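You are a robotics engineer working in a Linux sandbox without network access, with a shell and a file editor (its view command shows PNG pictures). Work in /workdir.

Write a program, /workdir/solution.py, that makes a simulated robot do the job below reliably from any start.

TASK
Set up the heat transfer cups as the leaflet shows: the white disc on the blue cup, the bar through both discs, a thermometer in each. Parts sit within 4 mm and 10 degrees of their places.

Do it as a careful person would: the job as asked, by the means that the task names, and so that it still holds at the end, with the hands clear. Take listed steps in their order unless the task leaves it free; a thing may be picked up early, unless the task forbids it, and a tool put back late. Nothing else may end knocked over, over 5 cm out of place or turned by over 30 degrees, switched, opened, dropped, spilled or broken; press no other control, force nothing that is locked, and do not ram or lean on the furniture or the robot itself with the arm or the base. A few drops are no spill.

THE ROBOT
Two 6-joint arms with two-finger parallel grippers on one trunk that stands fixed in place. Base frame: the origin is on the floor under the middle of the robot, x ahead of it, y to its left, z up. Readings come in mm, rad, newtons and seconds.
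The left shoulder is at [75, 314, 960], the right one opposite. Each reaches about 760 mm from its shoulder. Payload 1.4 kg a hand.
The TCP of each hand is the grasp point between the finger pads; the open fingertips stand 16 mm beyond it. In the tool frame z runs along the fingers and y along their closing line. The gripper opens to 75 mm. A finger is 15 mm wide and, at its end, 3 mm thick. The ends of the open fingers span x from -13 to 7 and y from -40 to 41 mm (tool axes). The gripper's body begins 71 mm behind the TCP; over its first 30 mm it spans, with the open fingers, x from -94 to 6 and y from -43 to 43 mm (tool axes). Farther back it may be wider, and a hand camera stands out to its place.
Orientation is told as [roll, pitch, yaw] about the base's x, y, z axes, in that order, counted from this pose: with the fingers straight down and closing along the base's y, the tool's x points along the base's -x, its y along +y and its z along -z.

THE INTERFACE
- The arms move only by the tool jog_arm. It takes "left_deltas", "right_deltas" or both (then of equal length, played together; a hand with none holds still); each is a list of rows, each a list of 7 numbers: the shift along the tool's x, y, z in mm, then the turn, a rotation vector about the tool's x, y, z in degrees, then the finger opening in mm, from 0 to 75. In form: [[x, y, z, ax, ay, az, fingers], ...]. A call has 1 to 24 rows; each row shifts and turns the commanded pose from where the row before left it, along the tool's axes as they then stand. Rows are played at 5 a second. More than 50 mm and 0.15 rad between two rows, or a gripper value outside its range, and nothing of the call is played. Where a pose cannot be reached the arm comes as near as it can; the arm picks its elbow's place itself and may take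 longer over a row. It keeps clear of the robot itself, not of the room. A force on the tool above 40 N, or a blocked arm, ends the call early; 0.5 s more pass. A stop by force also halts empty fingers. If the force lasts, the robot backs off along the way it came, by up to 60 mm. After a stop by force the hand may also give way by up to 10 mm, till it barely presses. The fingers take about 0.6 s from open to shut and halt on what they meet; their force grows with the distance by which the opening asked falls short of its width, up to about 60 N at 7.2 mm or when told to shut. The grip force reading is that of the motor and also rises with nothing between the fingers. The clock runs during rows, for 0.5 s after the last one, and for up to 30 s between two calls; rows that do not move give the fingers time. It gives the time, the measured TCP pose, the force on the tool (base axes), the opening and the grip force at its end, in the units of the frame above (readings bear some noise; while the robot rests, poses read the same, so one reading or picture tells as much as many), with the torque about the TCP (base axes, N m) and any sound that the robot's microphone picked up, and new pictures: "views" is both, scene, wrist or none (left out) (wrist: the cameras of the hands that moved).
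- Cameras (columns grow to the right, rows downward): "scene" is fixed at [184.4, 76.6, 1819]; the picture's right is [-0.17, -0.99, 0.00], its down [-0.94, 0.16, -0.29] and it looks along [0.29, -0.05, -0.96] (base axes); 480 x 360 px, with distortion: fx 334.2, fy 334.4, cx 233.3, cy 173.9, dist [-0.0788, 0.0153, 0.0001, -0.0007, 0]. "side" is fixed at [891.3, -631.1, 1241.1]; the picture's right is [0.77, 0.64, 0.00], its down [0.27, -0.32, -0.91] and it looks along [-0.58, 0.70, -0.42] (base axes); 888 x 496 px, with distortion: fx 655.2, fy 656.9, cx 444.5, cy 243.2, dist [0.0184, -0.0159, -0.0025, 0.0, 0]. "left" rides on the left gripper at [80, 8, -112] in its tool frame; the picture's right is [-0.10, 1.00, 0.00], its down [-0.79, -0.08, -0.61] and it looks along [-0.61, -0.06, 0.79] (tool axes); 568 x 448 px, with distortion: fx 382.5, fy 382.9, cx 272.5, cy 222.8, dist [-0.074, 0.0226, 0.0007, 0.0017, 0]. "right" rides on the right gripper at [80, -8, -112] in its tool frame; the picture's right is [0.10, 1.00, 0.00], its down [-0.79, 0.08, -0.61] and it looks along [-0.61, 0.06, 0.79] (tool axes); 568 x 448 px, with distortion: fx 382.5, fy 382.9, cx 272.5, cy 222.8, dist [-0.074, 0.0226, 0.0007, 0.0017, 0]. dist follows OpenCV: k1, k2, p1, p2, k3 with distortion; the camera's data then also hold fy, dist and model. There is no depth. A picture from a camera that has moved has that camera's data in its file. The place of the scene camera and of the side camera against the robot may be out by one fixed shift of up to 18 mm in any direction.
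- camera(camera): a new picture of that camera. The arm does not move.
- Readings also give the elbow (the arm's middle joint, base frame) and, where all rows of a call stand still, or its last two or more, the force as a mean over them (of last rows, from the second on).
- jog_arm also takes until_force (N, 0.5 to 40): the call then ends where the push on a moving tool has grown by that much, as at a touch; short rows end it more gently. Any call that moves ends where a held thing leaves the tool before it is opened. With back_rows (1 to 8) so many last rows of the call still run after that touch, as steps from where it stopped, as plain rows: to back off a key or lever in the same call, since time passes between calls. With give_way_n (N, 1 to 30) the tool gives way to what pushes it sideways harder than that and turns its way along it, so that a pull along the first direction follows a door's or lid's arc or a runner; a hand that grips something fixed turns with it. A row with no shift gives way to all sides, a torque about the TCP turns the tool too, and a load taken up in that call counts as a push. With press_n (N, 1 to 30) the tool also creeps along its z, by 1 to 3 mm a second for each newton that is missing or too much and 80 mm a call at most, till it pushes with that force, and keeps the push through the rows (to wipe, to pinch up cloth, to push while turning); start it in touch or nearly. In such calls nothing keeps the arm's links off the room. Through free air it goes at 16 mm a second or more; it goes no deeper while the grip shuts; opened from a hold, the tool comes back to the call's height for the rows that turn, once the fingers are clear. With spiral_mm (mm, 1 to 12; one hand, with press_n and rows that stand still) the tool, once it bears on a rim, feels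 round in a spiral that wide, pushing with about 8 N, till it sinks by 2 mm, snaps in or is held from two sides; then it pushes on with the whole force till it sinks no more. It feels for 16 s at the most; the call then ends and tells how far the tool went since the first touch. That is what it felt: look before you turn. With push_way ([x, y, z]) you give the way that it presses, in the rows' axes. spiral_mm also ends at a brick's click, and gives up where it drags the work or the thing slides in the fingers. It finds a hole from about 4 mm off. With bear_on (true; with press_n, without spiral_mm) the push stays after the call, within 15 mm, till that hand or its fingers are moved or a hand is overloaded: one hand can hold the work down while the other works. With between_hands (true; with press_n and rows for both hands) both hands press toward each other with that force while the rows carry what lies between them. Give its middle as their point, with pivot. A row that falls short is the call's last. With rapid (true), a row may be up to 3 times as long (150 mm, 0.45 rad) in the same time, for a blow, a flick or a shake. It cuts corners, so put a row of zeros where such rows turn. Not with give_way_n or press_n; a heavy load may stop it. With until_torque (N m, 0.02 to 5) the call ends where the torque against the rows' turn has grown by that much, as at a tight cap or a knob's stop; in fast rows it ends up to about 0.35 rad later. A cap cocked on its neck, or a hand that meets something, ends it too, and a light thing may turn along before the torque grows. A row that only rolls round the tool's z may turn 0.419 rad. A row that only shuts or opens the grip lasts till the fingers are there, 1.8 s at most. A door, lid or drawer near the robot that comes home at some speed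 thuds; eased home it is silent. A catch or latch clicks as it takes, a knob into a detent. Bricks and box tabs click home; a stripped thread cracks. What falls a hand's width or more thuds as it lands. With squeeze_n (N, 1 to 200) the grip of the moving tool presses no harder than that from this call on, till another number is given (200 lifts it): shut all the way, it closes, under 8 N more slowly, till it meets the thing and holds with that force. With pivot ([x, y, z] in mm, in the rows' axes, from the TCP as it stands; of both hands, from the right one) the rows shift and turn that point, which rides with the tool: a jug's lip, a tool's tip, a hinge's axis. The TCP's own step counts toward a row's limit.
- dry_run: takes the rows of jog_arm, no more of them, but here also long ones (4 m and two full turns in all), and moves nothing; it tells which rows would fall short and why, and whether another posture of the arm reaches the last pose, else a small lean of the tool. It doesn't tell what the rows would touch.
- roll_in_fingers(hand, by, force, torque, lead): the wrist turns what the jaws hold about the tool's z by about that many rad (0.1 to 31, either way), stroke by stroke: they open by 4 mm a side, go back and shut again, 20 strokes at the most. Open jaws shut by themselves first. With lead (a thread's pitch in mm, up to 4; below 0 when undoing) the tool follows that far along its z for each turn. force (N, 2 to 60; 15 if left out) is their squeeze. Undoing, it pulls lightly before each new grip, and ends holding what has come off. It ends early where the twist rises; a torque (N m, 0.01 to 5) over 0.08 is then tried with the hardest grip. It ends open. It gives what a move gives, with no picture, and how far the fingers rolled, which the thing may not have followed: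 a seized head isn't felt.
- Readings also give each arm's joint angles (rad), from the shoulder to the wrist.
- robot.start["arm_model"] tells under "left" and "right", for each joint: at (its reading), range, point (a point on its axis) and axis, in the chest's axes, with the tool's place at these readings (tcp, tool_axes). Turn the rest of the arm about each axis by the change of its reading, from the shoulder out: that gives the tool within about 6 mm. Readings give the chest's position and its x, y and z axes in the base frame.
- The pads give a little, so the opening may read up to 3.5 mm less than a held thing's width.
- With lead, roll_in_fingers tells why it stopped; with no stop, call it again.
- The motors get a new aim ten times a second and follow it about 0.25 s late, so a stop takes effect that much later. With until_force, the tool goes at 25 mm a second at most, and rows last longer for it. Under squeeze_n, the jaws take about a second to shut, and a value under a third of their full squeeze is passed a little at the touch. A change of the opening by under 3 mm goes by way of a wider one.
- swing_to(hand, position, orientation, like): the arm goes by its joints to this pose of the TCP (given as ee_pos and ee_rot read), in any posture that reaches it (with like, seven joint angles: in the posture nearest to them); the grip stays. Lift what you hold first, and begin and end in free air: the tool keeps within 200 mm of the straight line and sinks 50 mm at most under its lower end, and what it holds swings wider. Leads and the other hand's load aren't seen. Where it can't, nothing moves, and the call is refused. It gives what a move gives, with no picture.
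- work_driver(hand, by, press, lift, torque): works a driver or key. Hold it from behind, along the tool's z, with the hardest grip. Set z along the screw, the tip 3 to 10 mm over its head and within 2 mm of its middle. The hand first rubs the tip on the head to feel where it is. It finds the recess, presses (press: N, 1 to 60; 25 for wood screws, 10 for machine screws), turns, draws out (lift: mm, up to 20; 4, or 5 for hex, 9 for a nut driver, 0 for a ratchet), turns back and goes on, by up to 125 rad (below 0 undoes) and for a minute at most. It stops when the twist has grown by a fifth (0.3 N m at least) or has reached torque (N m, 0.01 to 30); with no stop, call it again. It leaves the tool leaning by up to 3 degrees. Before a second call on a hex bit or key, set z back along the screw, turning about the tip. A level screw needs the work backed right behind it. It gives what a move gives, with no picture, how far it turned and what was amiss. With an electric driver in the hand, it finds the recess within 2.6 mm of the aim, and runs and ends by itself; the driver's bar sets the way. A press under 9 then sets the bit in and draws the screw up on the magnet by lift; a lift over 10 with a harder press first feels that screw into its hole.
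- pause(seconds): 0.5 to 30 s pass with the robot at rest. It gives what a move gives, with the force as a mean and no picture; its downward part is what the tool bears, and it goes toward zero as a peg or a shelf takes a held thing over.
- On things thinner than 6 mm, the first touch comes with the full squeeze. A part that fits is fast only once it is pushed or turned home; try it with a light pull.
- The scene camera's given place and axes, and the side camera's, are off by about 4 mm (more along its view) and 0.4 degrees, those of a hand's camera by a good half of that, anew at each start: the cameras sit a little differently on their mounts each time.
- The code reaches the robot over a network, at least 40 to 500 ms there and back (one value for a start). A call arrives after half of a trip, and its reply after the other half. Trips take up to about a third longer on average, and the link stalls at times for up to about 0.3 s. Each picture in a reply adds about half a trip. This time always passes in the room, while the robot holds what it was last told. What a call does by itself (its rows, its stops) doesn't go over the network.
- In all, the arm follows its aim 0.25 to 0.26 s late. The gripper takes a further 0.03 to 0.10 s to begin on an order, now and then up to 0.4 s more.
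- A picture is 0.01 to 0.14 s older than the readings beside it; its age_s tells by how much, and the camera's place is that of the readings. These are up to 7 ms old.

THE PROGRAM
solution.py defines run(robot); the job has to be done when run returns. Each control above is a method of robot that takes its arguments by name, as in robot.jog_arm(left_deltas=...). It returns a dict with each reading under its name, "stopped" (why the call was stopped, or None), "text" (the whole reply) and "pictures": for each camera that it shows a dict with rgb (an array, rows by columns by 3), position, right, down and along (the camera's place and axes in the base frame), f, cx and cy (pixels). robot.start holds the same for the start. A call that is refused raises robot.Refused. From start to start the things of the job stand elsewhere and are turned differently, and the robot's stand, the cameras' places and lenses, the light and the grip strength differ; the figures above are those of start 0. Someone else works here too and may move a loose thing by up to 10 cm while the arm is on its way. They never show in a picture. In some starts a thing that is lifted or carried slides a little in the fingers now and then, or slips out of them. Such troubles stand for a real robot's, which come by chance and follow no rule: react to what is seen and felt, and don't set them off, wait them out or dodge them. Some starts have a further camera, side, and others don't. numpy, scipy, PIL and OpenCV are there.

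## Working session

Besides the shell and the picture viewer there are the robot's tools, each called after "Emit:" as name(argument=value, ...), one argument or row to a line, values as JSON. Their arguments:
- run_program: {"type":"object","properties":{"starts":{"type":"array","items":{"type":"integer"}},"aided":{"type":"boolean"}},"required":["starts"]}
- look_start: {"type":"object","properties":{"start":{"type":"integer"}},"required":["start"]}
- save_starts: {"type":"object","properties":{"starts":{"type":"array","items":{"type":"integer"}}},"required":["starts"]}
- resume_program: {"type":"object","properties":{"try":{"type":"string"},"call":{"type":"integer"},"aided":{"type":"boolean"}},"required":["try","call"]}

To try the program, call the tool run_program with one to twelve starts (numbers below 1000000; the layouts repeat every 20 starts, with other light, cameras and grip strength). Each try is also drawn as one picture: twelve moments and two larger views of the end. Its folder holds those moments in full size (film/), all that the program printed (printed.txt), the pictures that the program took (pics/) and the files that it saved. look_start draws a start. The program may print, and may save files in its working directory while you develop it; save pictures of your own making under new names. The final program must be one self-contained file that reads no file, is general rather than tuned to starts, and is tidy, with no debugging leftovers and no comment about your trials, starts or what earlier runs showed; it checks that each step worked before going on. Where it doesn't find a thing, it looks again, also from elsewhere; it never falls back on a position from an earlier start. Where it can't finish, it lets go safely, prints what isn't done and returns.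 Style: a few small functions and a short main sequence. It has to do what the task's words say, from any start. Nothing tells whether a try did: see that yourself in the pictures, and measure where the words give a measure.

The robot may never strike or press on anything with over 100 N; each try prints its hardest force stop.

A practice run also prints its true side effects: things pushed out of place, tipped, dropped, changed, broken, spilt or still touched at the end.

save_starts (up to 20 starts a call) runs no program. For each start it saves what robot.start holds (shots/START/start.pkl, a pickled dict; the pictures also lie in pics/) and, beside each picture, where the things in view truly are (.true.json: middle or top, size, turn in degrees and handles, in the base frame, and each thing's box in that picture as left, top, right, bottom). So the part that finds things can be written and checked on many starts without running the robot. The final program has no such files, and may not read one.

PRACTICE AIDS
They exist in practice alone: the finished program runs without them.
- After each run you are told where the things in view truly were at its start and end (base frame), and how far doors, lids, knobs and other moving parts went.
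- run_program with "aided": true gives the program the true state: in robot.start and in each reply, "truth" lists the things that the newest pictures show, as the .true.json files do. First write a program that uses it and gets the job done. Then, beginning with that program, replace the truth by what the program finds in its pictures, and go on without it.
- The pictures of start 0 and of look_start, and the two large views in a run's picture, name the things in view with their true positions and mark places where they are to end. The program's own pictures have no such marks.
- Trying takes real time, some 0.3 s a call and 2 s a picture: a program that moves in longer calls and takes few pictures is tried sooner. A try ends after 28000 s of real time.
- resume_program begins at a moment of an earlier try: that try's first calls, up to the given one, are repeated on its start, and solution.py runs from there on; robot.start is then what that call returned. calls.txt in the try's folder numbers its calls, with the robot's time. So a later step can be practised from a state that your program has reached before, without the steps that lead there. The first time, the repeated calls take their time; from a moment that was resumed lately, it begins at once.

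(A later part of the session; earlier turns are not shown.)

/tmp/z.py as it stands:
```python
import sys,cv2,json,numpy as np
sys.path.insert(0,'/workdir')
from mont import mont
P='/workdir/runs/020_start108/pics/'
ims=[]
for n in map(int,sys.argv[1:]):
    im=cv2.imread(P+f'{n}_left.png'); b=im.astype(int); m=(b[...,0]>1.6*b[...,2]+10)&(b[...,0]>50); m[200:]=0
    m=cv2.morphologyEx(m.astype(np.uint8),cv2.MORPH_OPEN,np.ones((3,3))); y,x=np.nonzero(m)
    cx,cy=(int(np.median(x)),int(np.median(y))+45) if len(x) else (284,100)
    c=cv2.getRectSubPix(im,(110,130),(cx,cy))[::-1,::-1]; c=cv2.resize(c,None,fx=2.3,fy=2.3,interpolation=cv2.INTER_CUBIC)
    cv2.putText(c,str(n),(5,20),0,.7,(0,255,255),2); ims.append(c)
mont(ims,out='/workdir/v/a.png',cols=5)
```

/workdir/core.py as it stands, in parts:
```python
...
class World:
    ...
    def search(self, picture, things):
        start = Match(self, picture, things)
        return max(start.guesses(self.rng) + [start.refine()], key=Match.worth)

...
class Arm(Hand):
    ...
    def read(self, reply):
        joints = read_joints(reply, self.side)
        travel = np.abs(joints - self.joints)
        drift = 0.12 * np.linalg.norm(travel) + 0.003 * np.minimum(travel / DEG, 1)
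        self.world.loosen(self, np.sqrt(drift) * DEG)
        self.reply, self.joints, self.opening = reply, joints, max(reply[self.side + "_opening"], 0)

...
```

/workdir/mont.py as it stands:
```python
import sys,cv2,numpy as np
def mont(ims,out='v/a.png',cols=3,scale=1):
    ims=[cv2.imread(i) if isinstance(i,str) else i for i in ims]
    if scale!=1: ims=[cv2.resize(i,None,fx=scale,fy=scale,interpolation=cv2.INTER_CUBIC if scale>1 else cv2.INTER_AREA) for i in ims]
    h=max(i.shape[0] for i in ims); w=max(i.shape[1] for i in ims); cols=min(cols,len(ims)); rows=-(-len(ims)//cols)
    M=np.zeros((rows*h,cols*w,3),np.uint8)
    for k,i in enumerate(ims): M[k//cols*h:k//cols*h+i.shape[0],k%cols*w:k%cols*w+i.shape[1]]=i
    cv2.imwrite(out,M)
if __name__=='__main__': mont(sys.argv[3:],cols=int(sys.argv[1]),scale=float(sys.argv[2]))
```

View /workdir/v/a.png

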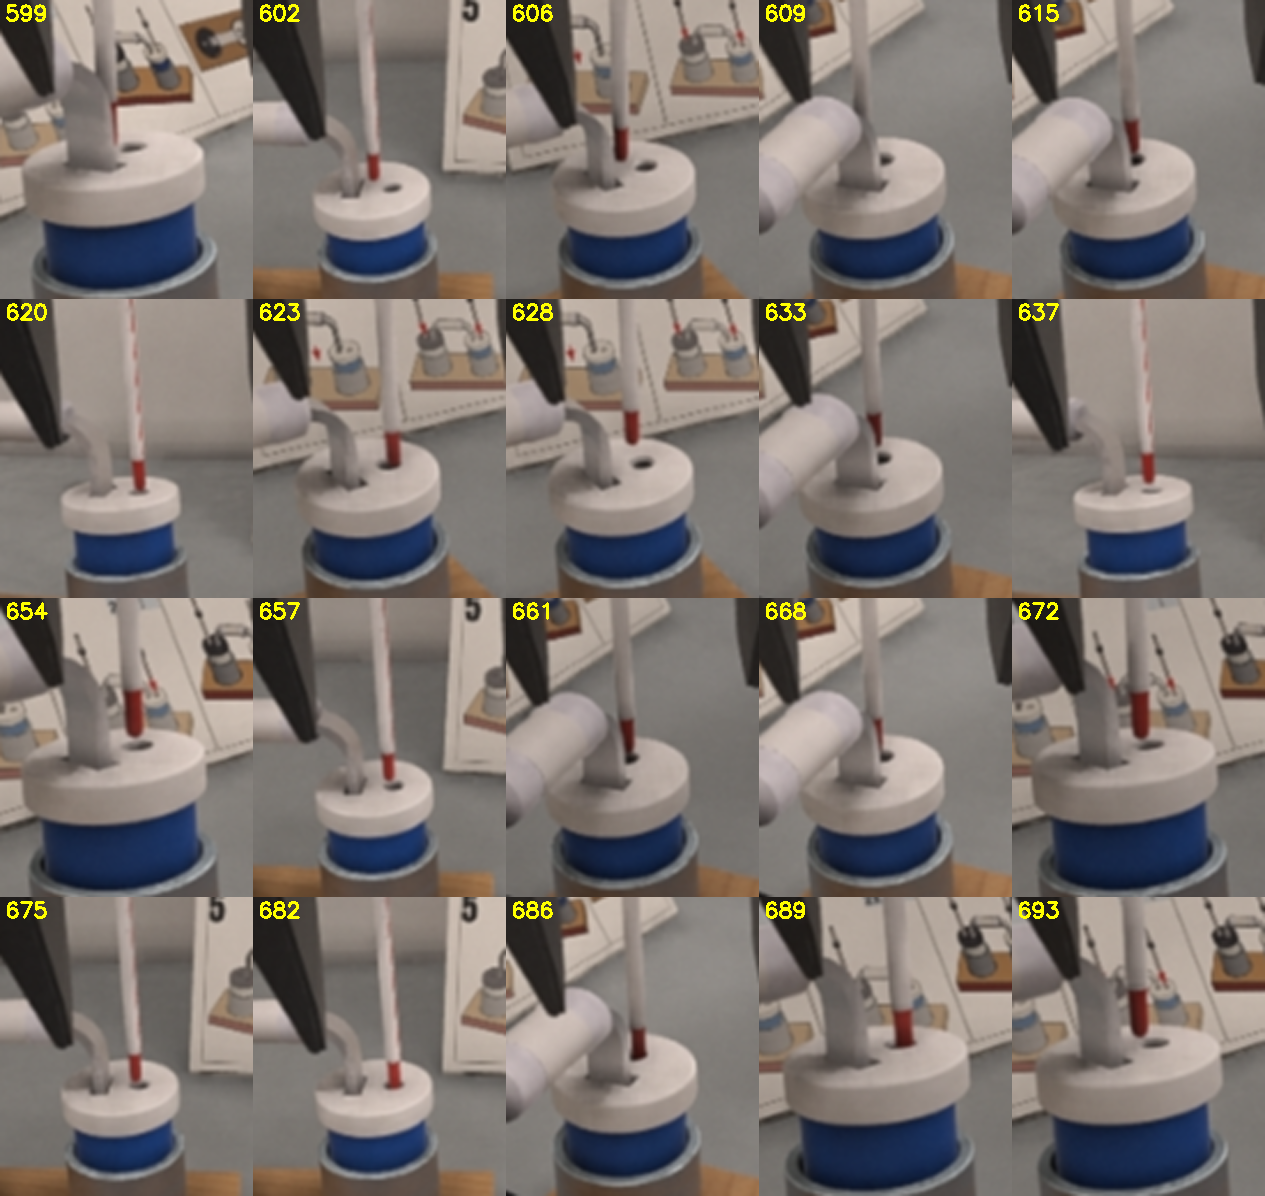

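```bash
cd /workdir && python /tmp/z.py 697 700 712 715 719 722 729 734 737 743 746 750 766 768 771 773 780 783 786 791 794 796 803 807 809 && cp v/a.png v/b.png && P=runs/020_start108/pics; python mont.py 4 0.55 $P/810_right.png $P/827_right.png $P/832_right.png $P/837_right.png $P/843_right.png $P/846_right.png $P/853_left.png $P/870_left.png $P/884_left.png $P/895_left.png $P/899_left.png $P/903_left.png $P/905_left.png $P/906_right.png $P/920_left.png $P/921_right.png
```

```text
(no output)
```

View /workdir/v/b.png

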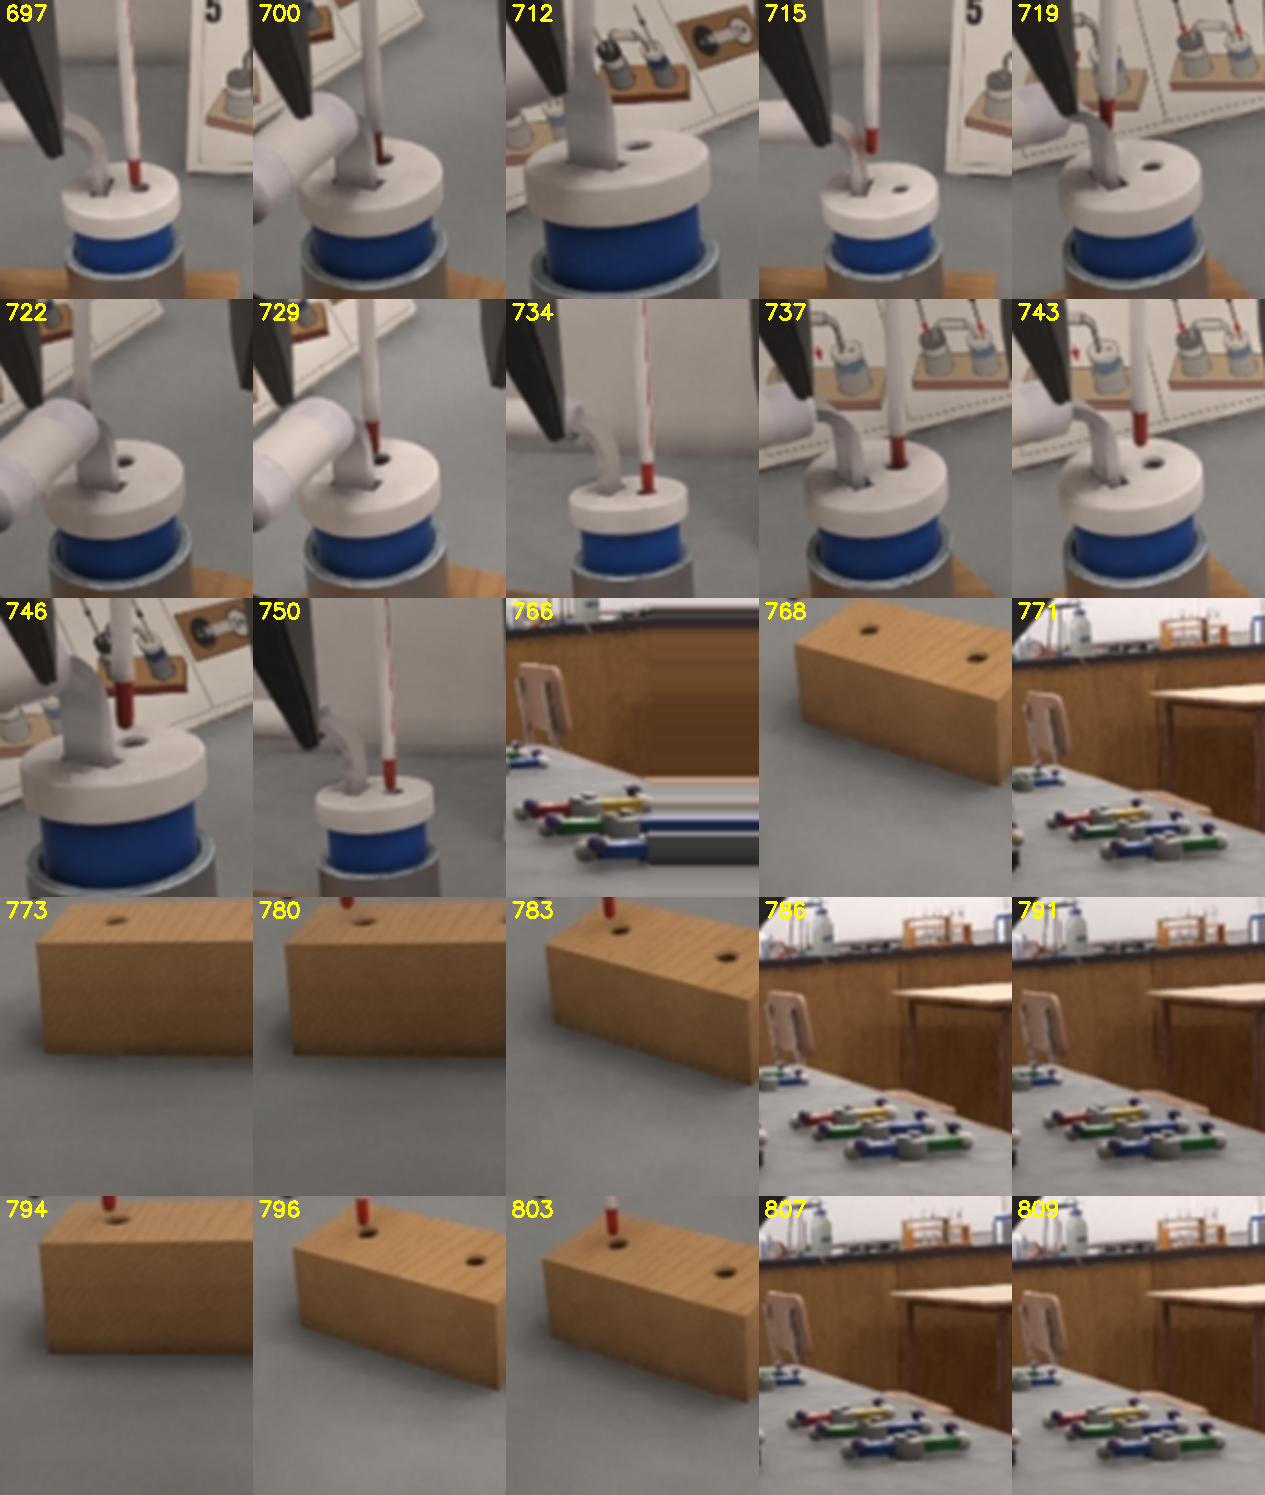

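View /workdir/v/a.png

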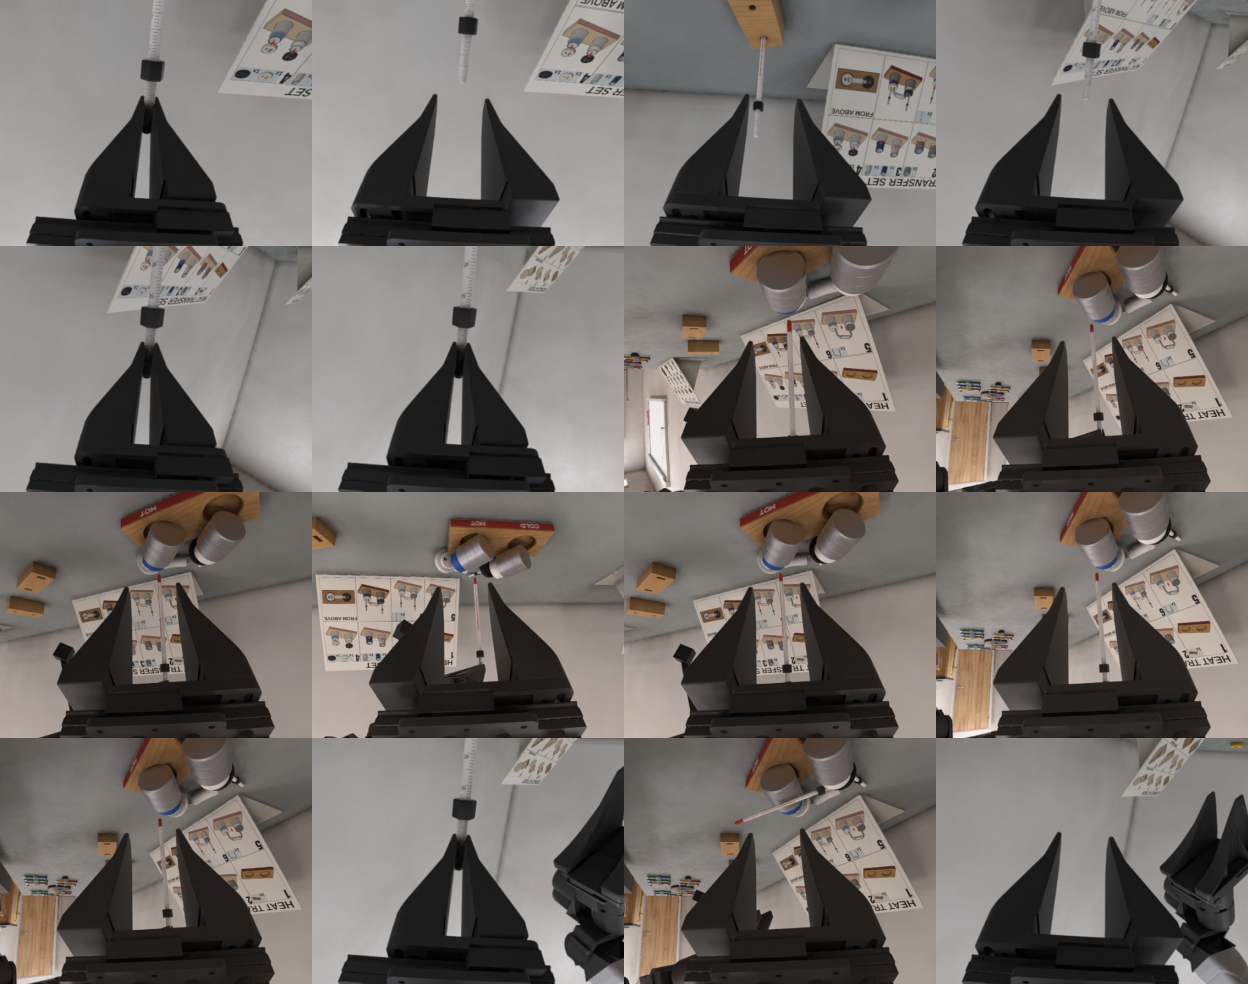

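```bash
cd /workdir && for d in runs/01[3-8]_*; do s=${d##*start}; echo "L$((s%20)) $d $(grep -E '^PLAN' $d/log.txt 2>/dev/null | awk '{for(i=1;i<=NF;i++){if($i=="pitch"){a=$(i-1);p=$(i+1)};if($i=="cost")c=$(i+1)}; if(c>6) printf "%s:%s p%s c%s%s; ", substr($2,1,4),substr(a,1,1),p,c,($NF=="RELAY"?"R":"")}')"; done | sort -V | awk 'NF>2' | cut -c1-220
```

```text
L0 runs/015_start40 ther:r p88 c8.8; 
L0 runs/016_start60 ther:r p88 c7.7; 
L0 runs/017_start80 ther:r p88 c19.3; 
L0 runs/018_start100 ther:r p88 c8.0; 
L1 runs/014_start21 whit:r p48 c10.1R; 
L1 runs/017_start81 blue:r p60 c22.9; 
L2 runs/017_start82 blue:r p64 c6.5; 
L4 runs/018_start84 slee:r p108 c20.3R; 
L5 runs/018_start85 slee:l p60 c6.7; 
L6 runs/018_start86 blue:r p124 c19.6R; whit:l p124 c15.0R; 
L7 runs/015_start47 whit:r p44 c37.7; 
L7 runs/016_start67 whit:r p44 c34.2; 
L7 runs/018_start87 whit:l p132 c14.2R; blue:r p132 c14.7R; whit:r p44 c35.6; 
L7 runs/018_start107 whit:r p44 c34.0; 
L8 runs/015_start48 ther:r p80 c10.4R; 
L8 runs/016_start68 ther:r p80 c10.4R; 
L8 runs/018_start88 slee:l p40 c7.8; slee:l p72 c16.3R; 
L10 runs/014_start30 blac:l p48 c10.1R; 
L10 runs/016_start70 blac:l p48 c7.7R; 
L10 runs/018_start90 blac:l p48 c7.7R; 
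L13 runs/018_start93 ther:r p72 c9.2; 
L16 runs/017_start76 ther:r p72 c12.9; 
```

```bash
cd /workdir && sed -n '/STEP 8/,$p' runs/016_start68/log.txt | cut -c1-200 | head -70; grep -n '' runs/020_start108/calls.txt | sed -n '700,722p' | tr '\n' ' '
```

```text
=== STEP 8 after call 499 t 1314 real 1484
pic 123 c504 t1332 right [0.78 s9] blo 0.94/96,the 0.79/108
PLAN thermometer [ 609.7 -272.   747.9] yaw -0 right pitch 80 cost 5.2 direct
pic 124 c508 t1344 right [0.53 s1] the 0.60/121
pic 125 c510 t1347 right [0.53 s2] the 0.61/114
  grip c514 opening 5.9 force 28.7 point [-1.5 -0.1  2.4]
pic 126 c516 t1362 right [0.55 s0] the 0.62/122
pic 127 c519 t1373 right NO[0.29 s9] the 0.55/19 | NO[0.27 s9] the 0.55/19 | [0.48 s1] the 0.54/121
pic 128 c523 t1380 right NO[0.50 s1] the 0.87/21 | NO[0.50 s1] the 0.87/21 | [0.50 s0] the 0.56/121
pic 129 c526 t1392 left [0.65 s14] hol 0.85/108,whi 0.59/122,bli 0.68/112,sle 0.79/96,sle 0.66/40,bar 0.67/89,the 0.60/129 | NO[0.29 s0] blc 0.67/12 | [0.71 s0] the 0.82/102
pic 130 c529 t1404 left [0.71 s7] hol 0.86/196,whi 0.72/78,bli 0.72/51,sle 0.77/63,sle 0.61/60,bar 0.71/57,the 0.52/64 | [0.57 s1] the 0.67/90
pic 131 c532 t1415 left [0.71 s5] hol 0.86/149,whi 0.66/93,bli 0.66/79,sle 0.75/76,sle 0.70/80,bar 0.71/68,the 0.71/84 | [0.56 s5] the 0.66/107
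pic 132 c535 t1424 left [0.70 s4] hol 0.86/101,whi 0.65/77,bli 0.71/85,sle 0.79/76,sle 0.58/37,bar 0.68/80,the 0.70/103 | [0.52 s3] the 0.61/101
   trim [2.5 1.4 1.3 1.4 1.  0.4]
pic 133 c541 t1436 left [0.68 s9] hol 0.85/101,whi 0.57/79,bli 0.69/85,sle 0.75/75,sle 0.61/36,bar 0.70/81,the 0.73/103 | [0.45 s12] the 0.57/108
pic 134 c542 t1438 right NO[0.44 s2] the 0.85/16 | NO[0.43 s2] the 0.85/16 | [0.51 s1] the 0.58/121
pic 135 c546 t1454 left [0.73 s5] hol 0.91/197,whi 0.74/79,bli 0.75/45,sle 0.66/66,sle 0.58/59,the 0.55/48 | NO[0.34 s0] bar 0.43/60 | [0.52 s3] the 0.61/91
   trim [1.8 0.7]
pic 136 c548 t1459 left [0.74 s3] hol 0.92/197,whi 0.75/79,bli 0.76/45,sle 0.66/66,sle 0.58/59,the 0.56/48 | NO[0.24 s1] whc 0.49/14 | NO[0.32 s1] bar 0.40/60 | [0.54 s1] the 0.64/91
pic 137 c549 t1461 right NO[0.40 s1] the 0.83/14 | NO[0.40 s1] the 0.83/14 | [0.48 s0] the 0.54/121
   trim [0.5]
  hover c549 xyz [ 0.7  0.5 86.6] rot [ 0.2 -0.8 -0.3] sd 0.53 point [-1.9 -0.1  2.6]
    lower 83.6 xyz [ 0.4  0.2 86.1] rot [ 0.2 -0.7 -0.3] F [-1.6 -1.9 -0.7]
    lower 80.6 xyz [ 0.4  0.3 85.9] rot [ 0.2 -0.7 -0.3] F [-1.7 -2.3 -1.1]
    lower 77.6 xyz [-1.  -1.4 84.1] rot [ 0.1 -0.2 -0.4] F [-1.7 -3.  -0.1]
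    lower 74.6 xyz [-1.  -1.4 84. ] rot [ 0.1 -0.2 -0.4] F [-1.5 -1.1  0.3]
    lower 71.6 xyz [ 1.  -3.4 82.4] rot [ 0.1 -0.  -0.6] F [-1.8 -1.6  0.3]
pic 138 c559 t1479 right [0.51 s1] the 0.58/115
pic 139 c563 t1494 left [0.68 s8] hol 0.85/92,whi 0.69/124,bli 0.68/108,sle 0.77/97,sle 0.72/46,bar 0.61/96 | NO[0.28 s1] blc 0.65/12 | [0.55 s1] the 0.62/118 | [0.61 s0] the 0.71/94
pic 140 c566 t1508 left [0.71 s6] hol 0.86/196,whi 0.79/82,bli 0.69/52,sle 0.72/63,sle 0.63/58,bar 0.73/58,the 0.48/64 | [0.57 s4] the 0.67/96
pic 141 c569 t1521 left [0.70 s7] hol 0.85/99,whi 0.69/81,bli 0.71/85,sle 0.75/76,sle 0.62/33,bar 0.70/83,the 0.69/103 | [0.47 s2] the 0.55/105
   trim [3.6 3.8 3.7 1.8 0.8 1.4]
pic 142 c576 t1535 left [0.70 s4] hol 0.85/99,whi 0.65/75,bli 0.70/85,sle 0.76/76,sle 0.61/33,bar 0.73/84,the 0.71/103 | [0.54 s3] the 0.62/105
pic 143 c577 t1537 right NO[0.34 s0] the 0.60/20 | NO[0.34 s0] the 0.61/20 | [0.52 s1] the 0.59/120
pic 144 c580 t1546 left [0.69 s5] hol 0.87/109,whi 0.63/116,bli 0.70/104,sle 0.75/97,sle 0.80/91,bar 0.57/85,the 0.63/117 | NO[0.29 s1] blc 0.67/12 | [0.55 s1] the 0.65/94
   trim [3.1 3.1 2.3 1.4 0.6]
pic 145 c585 t1557 left [0.69 s6] hol 0.88/109,whi 0.64/121,bli 0.70/104,sle 0.78/97,sle 0.83/92,bar 0.58/85,the 0.62/117 | NO[0.26 s1] blc 0.59/12 | [0.60 s0] the 0.69/95
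pic 146 c586 t1560 right NO[0.33 s0] the 0.72/13 | NO[0.34 s0] the 0.72/13 | [0.52 s0] the 0.59/120
pic 147 c589 t1572 left [0.71 s5] hol 0.87/196,whi 0.76/81,bli 0.69/52,sle 0.71/63,sle 0.63/61,bar 0.72/59,the 0.53/64 | [0.58 s2] the 0.68/96
   trim [0.9]
  hover c589 xyz [ 0.2  1.7 88. ] rot [ 0.1 -0.6 -0. ] sd 0.59 point [-2.1 -0.1  2.7]
    lower 85.0 xyz [-0.   1.5 86.7] rot [ 0.1 -0.4 -0.1] F [-0.9 -1.   0.3]
    lower 82.0 xyz [-1.3 -0.  85. ] rot [ 0.1 -0.  -0.1] F [-2.2 -2.8 -0.7]
    lower 79.0 xyz [-1.4  0.  84.8] rot [ 0.1 -0.  -0.1] F [-2.1 -2.5  0.1]
    lower 76.0 xyz [-1.4  0.1 84.4] rot [ 0.1 -0.  -0.1] F [-0.5 -1.3 -0.1]
    lower 73.0 xyz [-1.5  0.  83.5] rot [ 0.1  0.1 -0.1] F [-2.2 -1.4  0.3]
pic 148 c599 t1587 right NO[0.27 s1] the 0.58/13 | NO[0.26 s1] the 0.57/13 | [0.50 s2] the 0.57/116
pic 149 c602 t1599 left [0.68 s8] hol 0.85/104,whi 0.66/123,bli 0.70/108,sle 0.78/97,sle 0.73/65,bar 0.62/94,the 0.61/117 | NO[0.28 s2] blc 0.65/12 | NO[0.16 s0] whc 0.37/12 | [0.62 s1] the 0.72/95
pic 150 c605 t1611 left [0.71 s5] hol 0.86/196,whi 0.78/81,bli 0.71/52,sle 0.71/64,sle 0.58/61,bar 0.73/59,the 0.49/64 | [0.59 s3] the 0.70/96
pic 151 c608 t1624 left [0.70 s4] hol 0.85/100,whi 0.67/79,bli 0.72/85,sle 0.74/76,sle 0.59/33,bar 0.68/81,the 0.71/103 | [0.50 s0] the 0.57/105
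   trim [1.4 2.3 1.2 1.9 1.1 1.3]
pic 152 c615 t1638 left [0.70 s3] hol 0.85/99,whi 0.65/79,bli 0.71/85,sle 0.76/76,sle 0.60/34,bar 0.71/82,the 0.72/103 | [0.49 s1] the 0.57/108
pic 153 c616 t1640 right NO[0.34 s1] the 0.70/14 | NO[0.33 s0] the 0.65/15 | [0.54 s3] the 0.63/116
pic 154 c619 t1649 left [0.69 s5] hol 0.86/107,whi 0.65/119,bli 0.71/105,sle 0.75/96,sle 0.80/82,bar 0.61/86,the 0.63/117 | NO[0.29 s2] blc 0.66/12 | [0.55 s1] the 0.64/98
   trim [1.  1.  0.8]
pic 155 c622 t1656 left [0.69 s6] hol 0.87/106,whi 0.66/118,bli 0.70/105,sle 0.77/96,sle 0.79/83,bar 0.58/86,the 0.64/117 | NO[0.26 s2] blc 0.60/12 | [0.57 s0] the 0.66/98
pic 156 c623 t1658 right NO[0.36 s0] the 0.74/14 | NO[0.36 s0] the 0.74/14 | [0.55 s1] the 0.62/118
pic 157 c626 t1672 left [0.72 s5] hol 0.88/197,whi 0.78/81,bli 0.72/52,sle 0.76/63,sle 0.61/60,bar 0.70/54,the 0.52/64 | [0.58 s2] the 0.69/96
   trim [0.7]
  hover c626 xyz [ 1.6  0.1 86.8] rot [ 0.1 -0.3  0.5] sd 0.55 point [-2.4 -0.   2.8]
    lower 83.8 xyz [ 1.8 -0.1 85.6] rot [ 0.1 -0.2  0.3] F [-2.7 -3.5 -0.4]
    lower 80.8 xyz [ 1.8  0.  85.2] rot [ 0.1 -0.2  0.3] F [ 0.4 -2.2  0.8]
    lower 77.8 xyz [ 0.7 -1.2 79. ] rot [0.1 0.3 0.3] F [-2.  -2.7  0. ]
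    lower 74.8 xyz [ 0.6 -1.5 78.8] rot [0.1 0.5 0.3] F [-2.4 -3.1  0.4]
    lower 71.8 xyz [ 1.1 -3.4 70.7] rot [0.1 1.  0.1] F [-2.3 -2.3  0.6]
    lower 58.7 xyz [-0.5 -1.3 53.9] rot [ 0.   0.5 -0.1] F [3.9 4.5 0.6]
    lower 41.9 xyz [-0.3  1.3 45.3] rot [ 0.  -0.2  0.2] F [0.6 0.  1.6]
    lower 38.9 xyz [ 1.8 -1.1 38.4] rot [ 0.  -0.1  0. ] F [-0.6  0.9  1.1]
    lower 33.0 xyz [ 0.4  1.3 37. ] rot [ 0.  -0.3 -0.1] F [ 0.1 -0.2  0.9]
    lower 30.0 xyz [ 2.8 -2.5 28. ] rot [-0.   0.1 -0.4] F [ 0.1 -1.1  1.1]
700:700 1868.3 s jog_arm 701:701 1870.8 s jog_arm 702:702 1871.7 s jog_arm 703:703 1876.6 s jog_arm 704:704 1877.5 s jog_arm 705:705 1883.7 s jog_arm 706:706 1884.7 s jog_arm 707:707 1885.6 s jog_arm 708:708 1891.7 s jog_arm 709:709 1892.6 s jog_arm 710:710 1895.0 s jog_arm 711:711 1896.7 s jog_arm 712:712 1898.5 s jog_arm 713:713 1900.2 s jog_arm 714:714 1901.9 s jog_arm 715:715 1903.6 s jog_arm 716:716 1904.5 s jog_arm 717:717 1905.9 s jog_arm 718:718 1910.5 s jog_arm 719:719 1911.5 s jog_arm 720:720 1917.8 s jog_arm 721:721 1918.7 s jog_arm 722:722 1919.5 s jog_arm 
```

```bash
cd /workdir && cat > /tmp/a.py <<'E'
import glob,re,collections,numpy as np
R=collections.defaultdict(list)
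for d in sorted(glob.glob('/workdir/runs/01[5-9]_*')):
    try: L=open(d+'/log.txt').read().split('\n')
    except: continue
    s=int(d.split('start')[1]); cur=None
    for l in L:
        m=re.match(r'PLAN (.+?) \[(.*?)\] yaw \S+ (\w+) pitch (\d+) cost (\S+)',l)
        if m: cur=dict(L=s%20,s=s,kind=m[1],arm=m[3][0],p=int(m[4]),c=float(m[5]),h=0,tr=0,t=0); R[m[1]].append(cur)
        elif cur and l.startswith('  hover'):
            z=float(re.search(r'xyz \[(.*?)\]',l)[1].split()[2])
            if z>40 or cur['kind'] not in('bar','thermometer'): cur['h']+=1
        elif cur and l.startswith('   trim'): cur['tr']+=len(l.split('[')[1].split())
        elif cur and l.startswith('TROUBLE') and 'test drop' not in l: cur['t']+=1
for k,v in R.items():
    print(k)
    for lo,hi in((0,20),(20,36),(36,48),(48,60),(60,72),(72,100)):
        w=[x for x in v if lo<=x['p']<hi and x['h']]
        if w: print('  pitch',lo,hi,'n',len(w),'attempts',collections.Counter(x['h'] for x in w).most_common(),'trims %.1f'%np.mean([x['tr'] for x in w]),'troubles',sum(x['t'] for x in w),'layouts',sorted({x['L'] for x in w}) if lo>=48 else '')
E
python /tmp/a.py
```

```text
sleeve
  pitch 0 20 n 50 attempts [(1, 45), (3, 3), (4, 1), (2, 1)] trims 4.3 troubles 3 layouts 
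  pitch 20 36 n 38 attempts [(1, 29), (3, 4), (6, 2), (2, 2), (7, 1)] trims 9.8 troubles 5 layouts 
  pitch 36 48 n 3 attempts [(1, 2), (3, 1)] trims 9.0 troubles 0 layouts 
  pitch 48 60 n 1 attempts [(1, 1)] trims 4.0 troubles 0 layouts [13]
  pitch 60 72 n 2 attempts [(1, 2)] trims 5.0 troubles 5 layouts [1, 5]
blue cup
  pitch 0 20 n 15 attempts [(2, 14), (10, 1)] trims 6.7 troubles 2 layouts 
  pitch 20 36 n 18 attempts [(2, 12), (1, 3), (10, 2), (5, 1)] trims 13.5 troubles 5 layouts 
  pitch 36 48 n 6 attempts [(2, 6)] trims 4.8 troubles 0 layouts 
  pitch 48 60 n 4 attempts [(2, 2), (3, 1), (4, 1)] trims 15.0 troubles 0 layouts [2, 15, 19]
  pitch 60 72 n 4 attempts [(2, 2), (5, 1), (1, 1)] trims 15.2 troubles 2 layouts [1, 2, 6, 7]
white cup
  pitch 0 20 n 17 attempts [(2, 16), (3, 1)] trims 4.1 troubles 0 layouts 
  pitch 20 36 n 21 attempts [(2, 20), (3, 1)] trims 4.9 troubles 0 layouts 
  pitch 36 48 n 4 attempts [(2, 3), (3, 1)] trims 9.2 troubles 0 layouts 
  pitch 48 60 n 1 attempts [(2, 1)] trims 3.0 troubles 0 layouts [6]
  pitch 60 72 n 1 attempts [(2, 1)] trims 9.0 troubles 0 layouts [7]
white disc
  pitch 0 20 n 10 attempts [(1, 9), (5, 1)] trims 3.2 troubles 0 layouts 
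  pitch 20 36 n 27 attempts [(1, 26), (2, 1)] trims 6.1 troubles 0 layouts 
  pitch 36 48 n 6 attempts [(1, 6)] trims 5.0 troubles 0 layouts 
  pitch 48 60 n 5 attempts [(1, 3), (12, 1), (3, 1)] trims 26.2 troubles 3 layouts [1, 15]
black disc
  pitch 0 20 n 26 attempts [(1, 24), (2, 1), (10, 1)] trims 7.8 troubles 2 layouts 
  pitch 20 36 n 13 attempts [(1, 12), (10, 1)] trims 11.0 troubles 4 layouts 
  pitch 36 48 n 2 attempts [(1, 2)] trims 5.5 troubles 0 layouts 
  pitch 48 60 n 2 attempts [(1, 2)] trims 5.0 troubles 0 layouts [3, 10]
bar
  pitch 0 20 n 1 attempts [(1, 1)] trims 10.0 troubles 0 layouts 
  pitch 20 36 n 17 attempts [(1, 16), (6, 1)] trims 13.6 troubles 1 layouts 
  pitch 36 48 n 9 attempts [(1, 7), (2, 2)] trims 10.8 troubles 0 layouts 
  pitch 48 60 n 6 attempts [(1, 5), (2, 1)] trims 11.5 troubles 0 layouts [0, 1]
thermometer
  pitch 20 36 n 13 attempts [(1, 13)] trims 10.4 troubles 0 layouts 
  pitch 36 48 n 21 attempts [(1, 19), (2, 1), (3, 1)] trims 13.2 troubles 14 layouts 
  pitch 48 60 n 6 attempts [(1, 4), (3, 2)] trims 23.5 troubles 3 layouts [1, 5, 11]
  pitch 60 72 n 13 attempts [(1, 11), (2, 2)] trims 20.7 troubles 3 layouts [0, 1, 2, 13, 15]
  pitch 72 100 n 9 attempts [(1, 6), (3, 2), (2, 1)] trims 18.1 troubles 2 layouts [0, 8, 12, 13, 16]
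```

```bash
cd /workdir && sed -i "s/cur=dict(L=s%20,s=s,/cur=dict(L=s%20,s=d[-12:],/" /tmp/a.py && cat >> /tmp/a.py <<'E'
print()
for k,v in R.items():
    for x in v:
        if x['h']>(3 if 'cup' in k else 2): print(x)
E
python /tmp/a.py | sed -n '/^$/,$p'
```

```text
{'L': 0, 's': '/015_start40', 'kind': 'sleeve', 'arm': 'l', 'p': 24, 'c': 0.1, 'h': 7, 'tr': 31, 't': 1}
{'L': 1, 's': '/015_start41', 'kind': 'sleeve', 'arm': 'l', 'p': 20, 'c': 0.0, 'h': 3, 'tr': 7, 't': 0}
{'L': 4, 's': '/015_start44', 'kind': 'sleeve', 'arm': 'l', 'p': 16, 'c': 0.0, 'h': 3, 'tr': 5, 't': 3}
{'L': 4, 's': '/015_start44', 'kind': 'sleeve', 'arm': 'r', 'p': 20, 'c': 0.0, 'h': 6, 'tr': 47, 't': 1}
{'L': 4, 's': '/015_start44', 'kind': 'sleeve', 'arm': 'l', 'p': 28, 'c': 0.3, 'h': 6, 'tr': 96, 't': 3}
{'L': 5, 's': '/015_start45', 'kind': 'sleeve', 'arm': 'l', 'p': 16, 'c': 0.0, 'h': 3, 'tr': 11, 't': 0}
{'L': 5, 's': '/015_start45', 'kind': 'sleeve', 'arm': 'l', 'p': 20, 'c': 0.0, 'h': 3, 'tr': 17, 't': 0}
{'L': 7, 's': '/015_start47', 'kind': 'sleeve', 'arm': 'l', 'p': 28, 'c': 0.2, 'h': 3, 'tr': 10, 't': 0}
{'L': 8, 's': '/015_start48', 'kind': 'sleeve', 'arm': 'l', 'p': 8, 'c': 1.2, 'h': 3, 'tr': 9, 't': 0}
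{'L': 9, 's': '/015_start49', 'kind': 'sleeve', 'arm': 'l', 'p': 32, 'c': 0.4, 'h': 3, 'tr': 10, 't': 0}
{'L': 11, 's': '/015_start51', 'kind': 'sleeve', 'arm': 'l', 'p': 16, 'c': 0.0, 'h': 4, 'tr': 10, 't': 0}
{'L': 15, 's': '/015_start55', 'kind': 'sleeve', 'arm': 'r', 'p': 44, 'c': 1.0, 'h': 3, 'tr': 19, 't': 0}
{'L': 13, 's': '/017_start73', 'kind': 'blue cup', 'arm': 'r', 'p': 24, 'c': 0.1, 'h': 10, 'tr': 68, 't': 2}
{'L': 13, 's': '/017_start73', 'kind': 'blue cup', 'arm': 'l', 'p': 16, 'c': 0.0, 'h': 10, 'tr': 55, 't': 2}
{'L': 15, 's': '/017_start75', 'kind': 'blue cup', 'arm': 'r', 'p': 48, 'c': 1.6, 'h': 4, 'tr': 23, 't': 0}
{'L': 1, 's': '/017_start81', 'kind': 'blue cup', 'arm': 'r', 'p': 60, 'c': 22.9, 'h': 5, 'tr': 42, 't': 2}
{'L': 1, 's': '/017_start81', 'kind': 'blue cup', 'arm': 'l', 'p': 24, 'c': 0.1, 'h': 10, 'tr': 70, 't': 2}
{'L': 1, 's': '/017_start81', 'kind': 'blue cup', 'arm': 'l', 'p': 28, 'c': 0.4, 'h': 5, 'tr': 44, 't': 1}
{'L': 15, 's': '/015_start55', 'kind': 'white disc', 'arm': 'l', 'p': 48, 'c': 4.8, 'h': 12, 'tr': 70, 't': 2}
{'L': 15, 's': '/015_start55', 'kind': 'white disc', 'arm': 'r', 'p': 48, 'c': 1.9, 'h': 3, 'tr': 24, 't': 0}
{'L': 2, 's': '/016_start62', 'kind': 'white disc', 'arm': 'r', 'p': 16, 'c': 5.1, 'h': 5, 'tr': 5, 't': 0}
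{'L': 2, 's': '/017_start82', 'kind': 'black disc', 'arm': 'l', 'p': 16, 'c': 0.0, 'h': 10, 'tr': 52, 't': 2}
{'L': 2, 's': '/017_start82', 'kind': 'black disc', 'arm': 'l', 'p': 20, 'c': 0.1, 'h': 10, 'tr': 54, 't': 2}
{'L': 4, 's': '/015_start44', 'kind': 'bar', 'arm': 'r', 'p': 27, 'c': 0.7, 'h': 6, 'tr': 69, 't': 1}
{'L': 1, 's': '/015_start41', 'kind': 'thermometer', 'arm': 'r', 'p': 56, 'c': 2.1, 'h': 3, 'tr': 49, 't': 1}
{'L': 8, 's': '/015_start48', 'kind': 'thermometer', 'arm': 'r', 'p': 80, 'c': 10.4, 'h': 3, 'tr': 56, 't': 0}
{'L': 5, 's': '/016_start65', 'kind': 'thermometer', 'arm': 'r', 'p': 52, 'c': 1.8, 'h': 3, 'tr': 30, 't': 0}
{'L': 7, 's': '/016_start67', 'kind': 'thermometer', 'arm': 'r', 'p': 36, 'c': 0.5, 'h': 3, 'tr': 28, 't': 13}
{'L': 8, 's': '/016_start68', 'kind': 'thermometer', 'arm': 'r', 'p': 80, 'c': 5.2, 'h': 3, 'tr': 31, 't': 0}
```

```bash
cd /workdir && cat t8.py off.py; cat t22.py | head -30
```

```text
# offline planning check on true layouts
from dbg import *
import core,tr,sys
class R: pass
def bench_of(i):
    r=R(); r.start=pickle.load(open(f'shots/{i}/start.pkl','rb')); b=Bench(r); T=tr.things(i); used=set()
    pic=Picture(r.start['pictures']['scene'],b.scene); spot(b.world,pic,b.things[0])
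    for th in b.things[1:-3]:
        t=[k for k,t in enumerate(T) if KIND.get(t['name'])==th.kind and k not in used][0]; used.add(t); b.world.settle(th,None,true_pose(T[t]),standing(1,1))
    b.places=[t.point() for t in b.things[1:-3]]
    b.missing=set(); b.reseat()
    for a in b.arms: a.joints=PARKING[a.side]
    return b
if __name__=='__main__':
  for i in map(int,sys.argv[1:]):
    b=bench_of(i); out=f'{i}'; t0=time.time()
    def dev(t,*a):
        global out
        if t=='plan':
            z=a[2][:3,2]; out+=f' {a[0].kind[:2]}{a[0].kind[-3]}:{a[1].side[0]}{np.degrees(np.arccos(-z[2])):.0f}/{a[3]:.0f}'+('' if a[4] else 'R')
    core.dev=dev
    for part,seat in steps_of(b):
        try:
            for k in range(4):
                arm,g,tg=plan_move(b,part,seat,[]); b.world.settle(part,tg.base if tg.depth else None,tg.pose(),np.zeros(6)); b.seats.pop(part,None)
                if tg.depth: b.seats[part]=tg
                if tg is seat: break
        except Trouble as e: out+=f' {part.kind}:XX'; b.world.settle(part,None,seat.pose(),np.zeros(6))
    print(out,f'{time.time()-t0:.0f}s',flush=True)
"""offline replay of looks"""
import os,sys,glob,json,pickle
from dbg import *
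import core
def load(name):
    class U(pickle.Unpickler):
        def persistent_load(s,p): return None
    o=U(open(name,'rb')).load(); b=o[0] if isinstance(o,tuple) else o
    for a in b.arms:
        if 'offsets' in vars(a): a.local=vars(a).pop('offsets')
    vars(b).setdefault('fallen',set()); vars(b).setdefault('overviews',[])
    return o
MS=[]
def dev(t,*a):
    if t=='fit': a[0].debug=a[1:]
    if t in('match','miss'): a[0].ok=t=='match'; MS.append(a[0])
core.dev=dev
def get(run,n):
    run=glob.glob(f'/workdir/runs/{run:03d}_*')[0] if isinstance(run,int) else glob.glob(f'/workdir/runs/{run}*')[0]
    b,cam,things=load(f'{run}/b{n:03d}.pkl'); arm=cam.parent
    pic=Picture(arm.reply['pictures'][arm.side],cam); pic.cover(moved_solids(arm.pose(),hand_solids(arm.opening)))
    return b,arm,pic,things
def show(pic,ms,s=2): return draw(pic,ms,s)[::-1,::-1]
def desc(m): return ('' if m.ok else 'NO ')+f'[{m.worth():.2f} s{m.surprise:.0f}] '+', '.join(f'{t.kind} {s/max(n,1):.2f}/{n:.0f}' for t,s,n in zip(m.things,m.scores,m.counts) if n>11)
def relook(b,arm,pic,things):
    MS.clear(); arm.picture=lambda: pic; seen=look(b,arm,things)[1]; del arm.picture
    return [m for m in MS if m.counts.sum()>11]
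# tilt and height of carried parts along planned paths
from t8 import *
rows=[]
for i in map(int,sys.argv[1:]):
    b=bench_of(i); out=f'{i}'
    for part,seat in steps_of(b):
        for k in range(4):
            arm,g,tg=plan_move(b,part,seat,[])
            tool=shifted(part.pose()@g,(rise_of(part)+15)*Z); arm.joints=inverse(arm.side,tool); arm.opening=sum(HOLDS[part.kind][2:])/2
            if np.isnan(arm.joints).any(): tool=shifted(part.pose()@g,(rise_of(part))*Z); arm.joints=inverse(arm.side,tool)
            b.seats.pop(part,None); b.world.settle(part,arm,tool@inv(g),np.zeros(6)); arm.load=part
            choose_spin(b,arm,part,tg); P=[]
            arm.follow=lambda path,**k: P.append(path)
            try:
                arm.travel(inverse(arm.side,tg.pose(tg.depth+HOVER)@inv(part.local)))
                gp=clearance(arm.side,P[0],arm.balls(),b.world.solids(but=[arm,part]))
                T=forward(arm.side,P[0])@part.local; tl=np.degrees(np.arccos(T[:,2,2].clip(-1,1))); h=T[:,2,3]-740; v=np.linalg.norm(np.diff(T[:,:3,3],axis=0),axis=1)*5
                rows.append((part.kind,tl.max(),tl.mean(),h.max(),h.mean(),v.max(),len(T),min(gp[len(gp)//4:-len(gp)//4]),gp.min()-min(gp[0],gp[-1])))
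            except Trouble as e: print(i,part.kind,e)
            del arm.follow
            arm.load=None; arm.joints=PARKING[arm.side]; arm.opening=75
            b.world.settle(part,tg.base if tg.depth else None,tg.pose(),np.zeros(6))
            if tg.depth: b.seats[part]=tg
            if tg is seat: break
for k in ('sleeve','cup','disc','bar','thermometer'):
    a=np.array([r[1:] for r in rows if k in r[0]]); print(k,'maxtilt,meantilt,maxh,meanh,vmax,n: median',np.median(a,0),'max',a.max(0),'min',a.min(0)[-2:])
```

```bash
cd /workdir && ls && wc -l src/*.py && cat build.sh && cat res.sh && diff final.py solution.py && echo same
```

```text
__pycache__
armv.py
bak
build.sh
calib.py
chk.py
core.py
dat.py
dbg.py
devrun.py
ed.py
ex.py
final.py
kin.py
lint.py
model.py
mont.py
off.py
pics
plan1.py
plan2.py
plan3.py
res.sh
rl.py
runs
shots
sm.sh
solution.py
src
st1.py
st2.py
start0
t1.py
t10.py
t11.py
t12.py
t13.py
t14.py
t15.py
t16.py
t17.py
t18.py
t19.py
t2.py
t20.py
t21.py
t22.py
t23.py
t24.py
t25.py
t3.out
t3.py
t4.py
t5.py
t6.py
t7.py
t8.py
t9.py
tr.py
v
  161 src/a_geom.py
  125 src/b_shapes.py
   37 src/c_parts.py
  139 src/d_vision.py
  295 src/e_world.py
  217 src/f_survey.py
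   98 src/g_room.py
  129 src/h_arm.py
  277 src/i_look.py
  132 src/j_plan.py
  317 src/k_hands.py
   38 src/m_main.py
 1965 total
#!/bin/sh
cd /workdir; cat src/[a-y]_*.py > core.py; printf '\n\ndef dev(*a): pass\n' >> core.py
cat src/[a-y]_*.py | grep -v '^ *dev(' > final.py
#!/bin/sh
# res.sh RUN STEP [UNTIL]
cat > /workdir/solution.py <<F
import sys
sys.path.insert(0,'/workdir')
import devrun
def run(robot): devrun.run(robot,${1:+resume='/workdir/runs/$1/step$2.pkl',}until=${3:-99})
F
[ -n "$1" ] && grep "STEP $2" /workdir/runs/$1/log.txt; date
same
```

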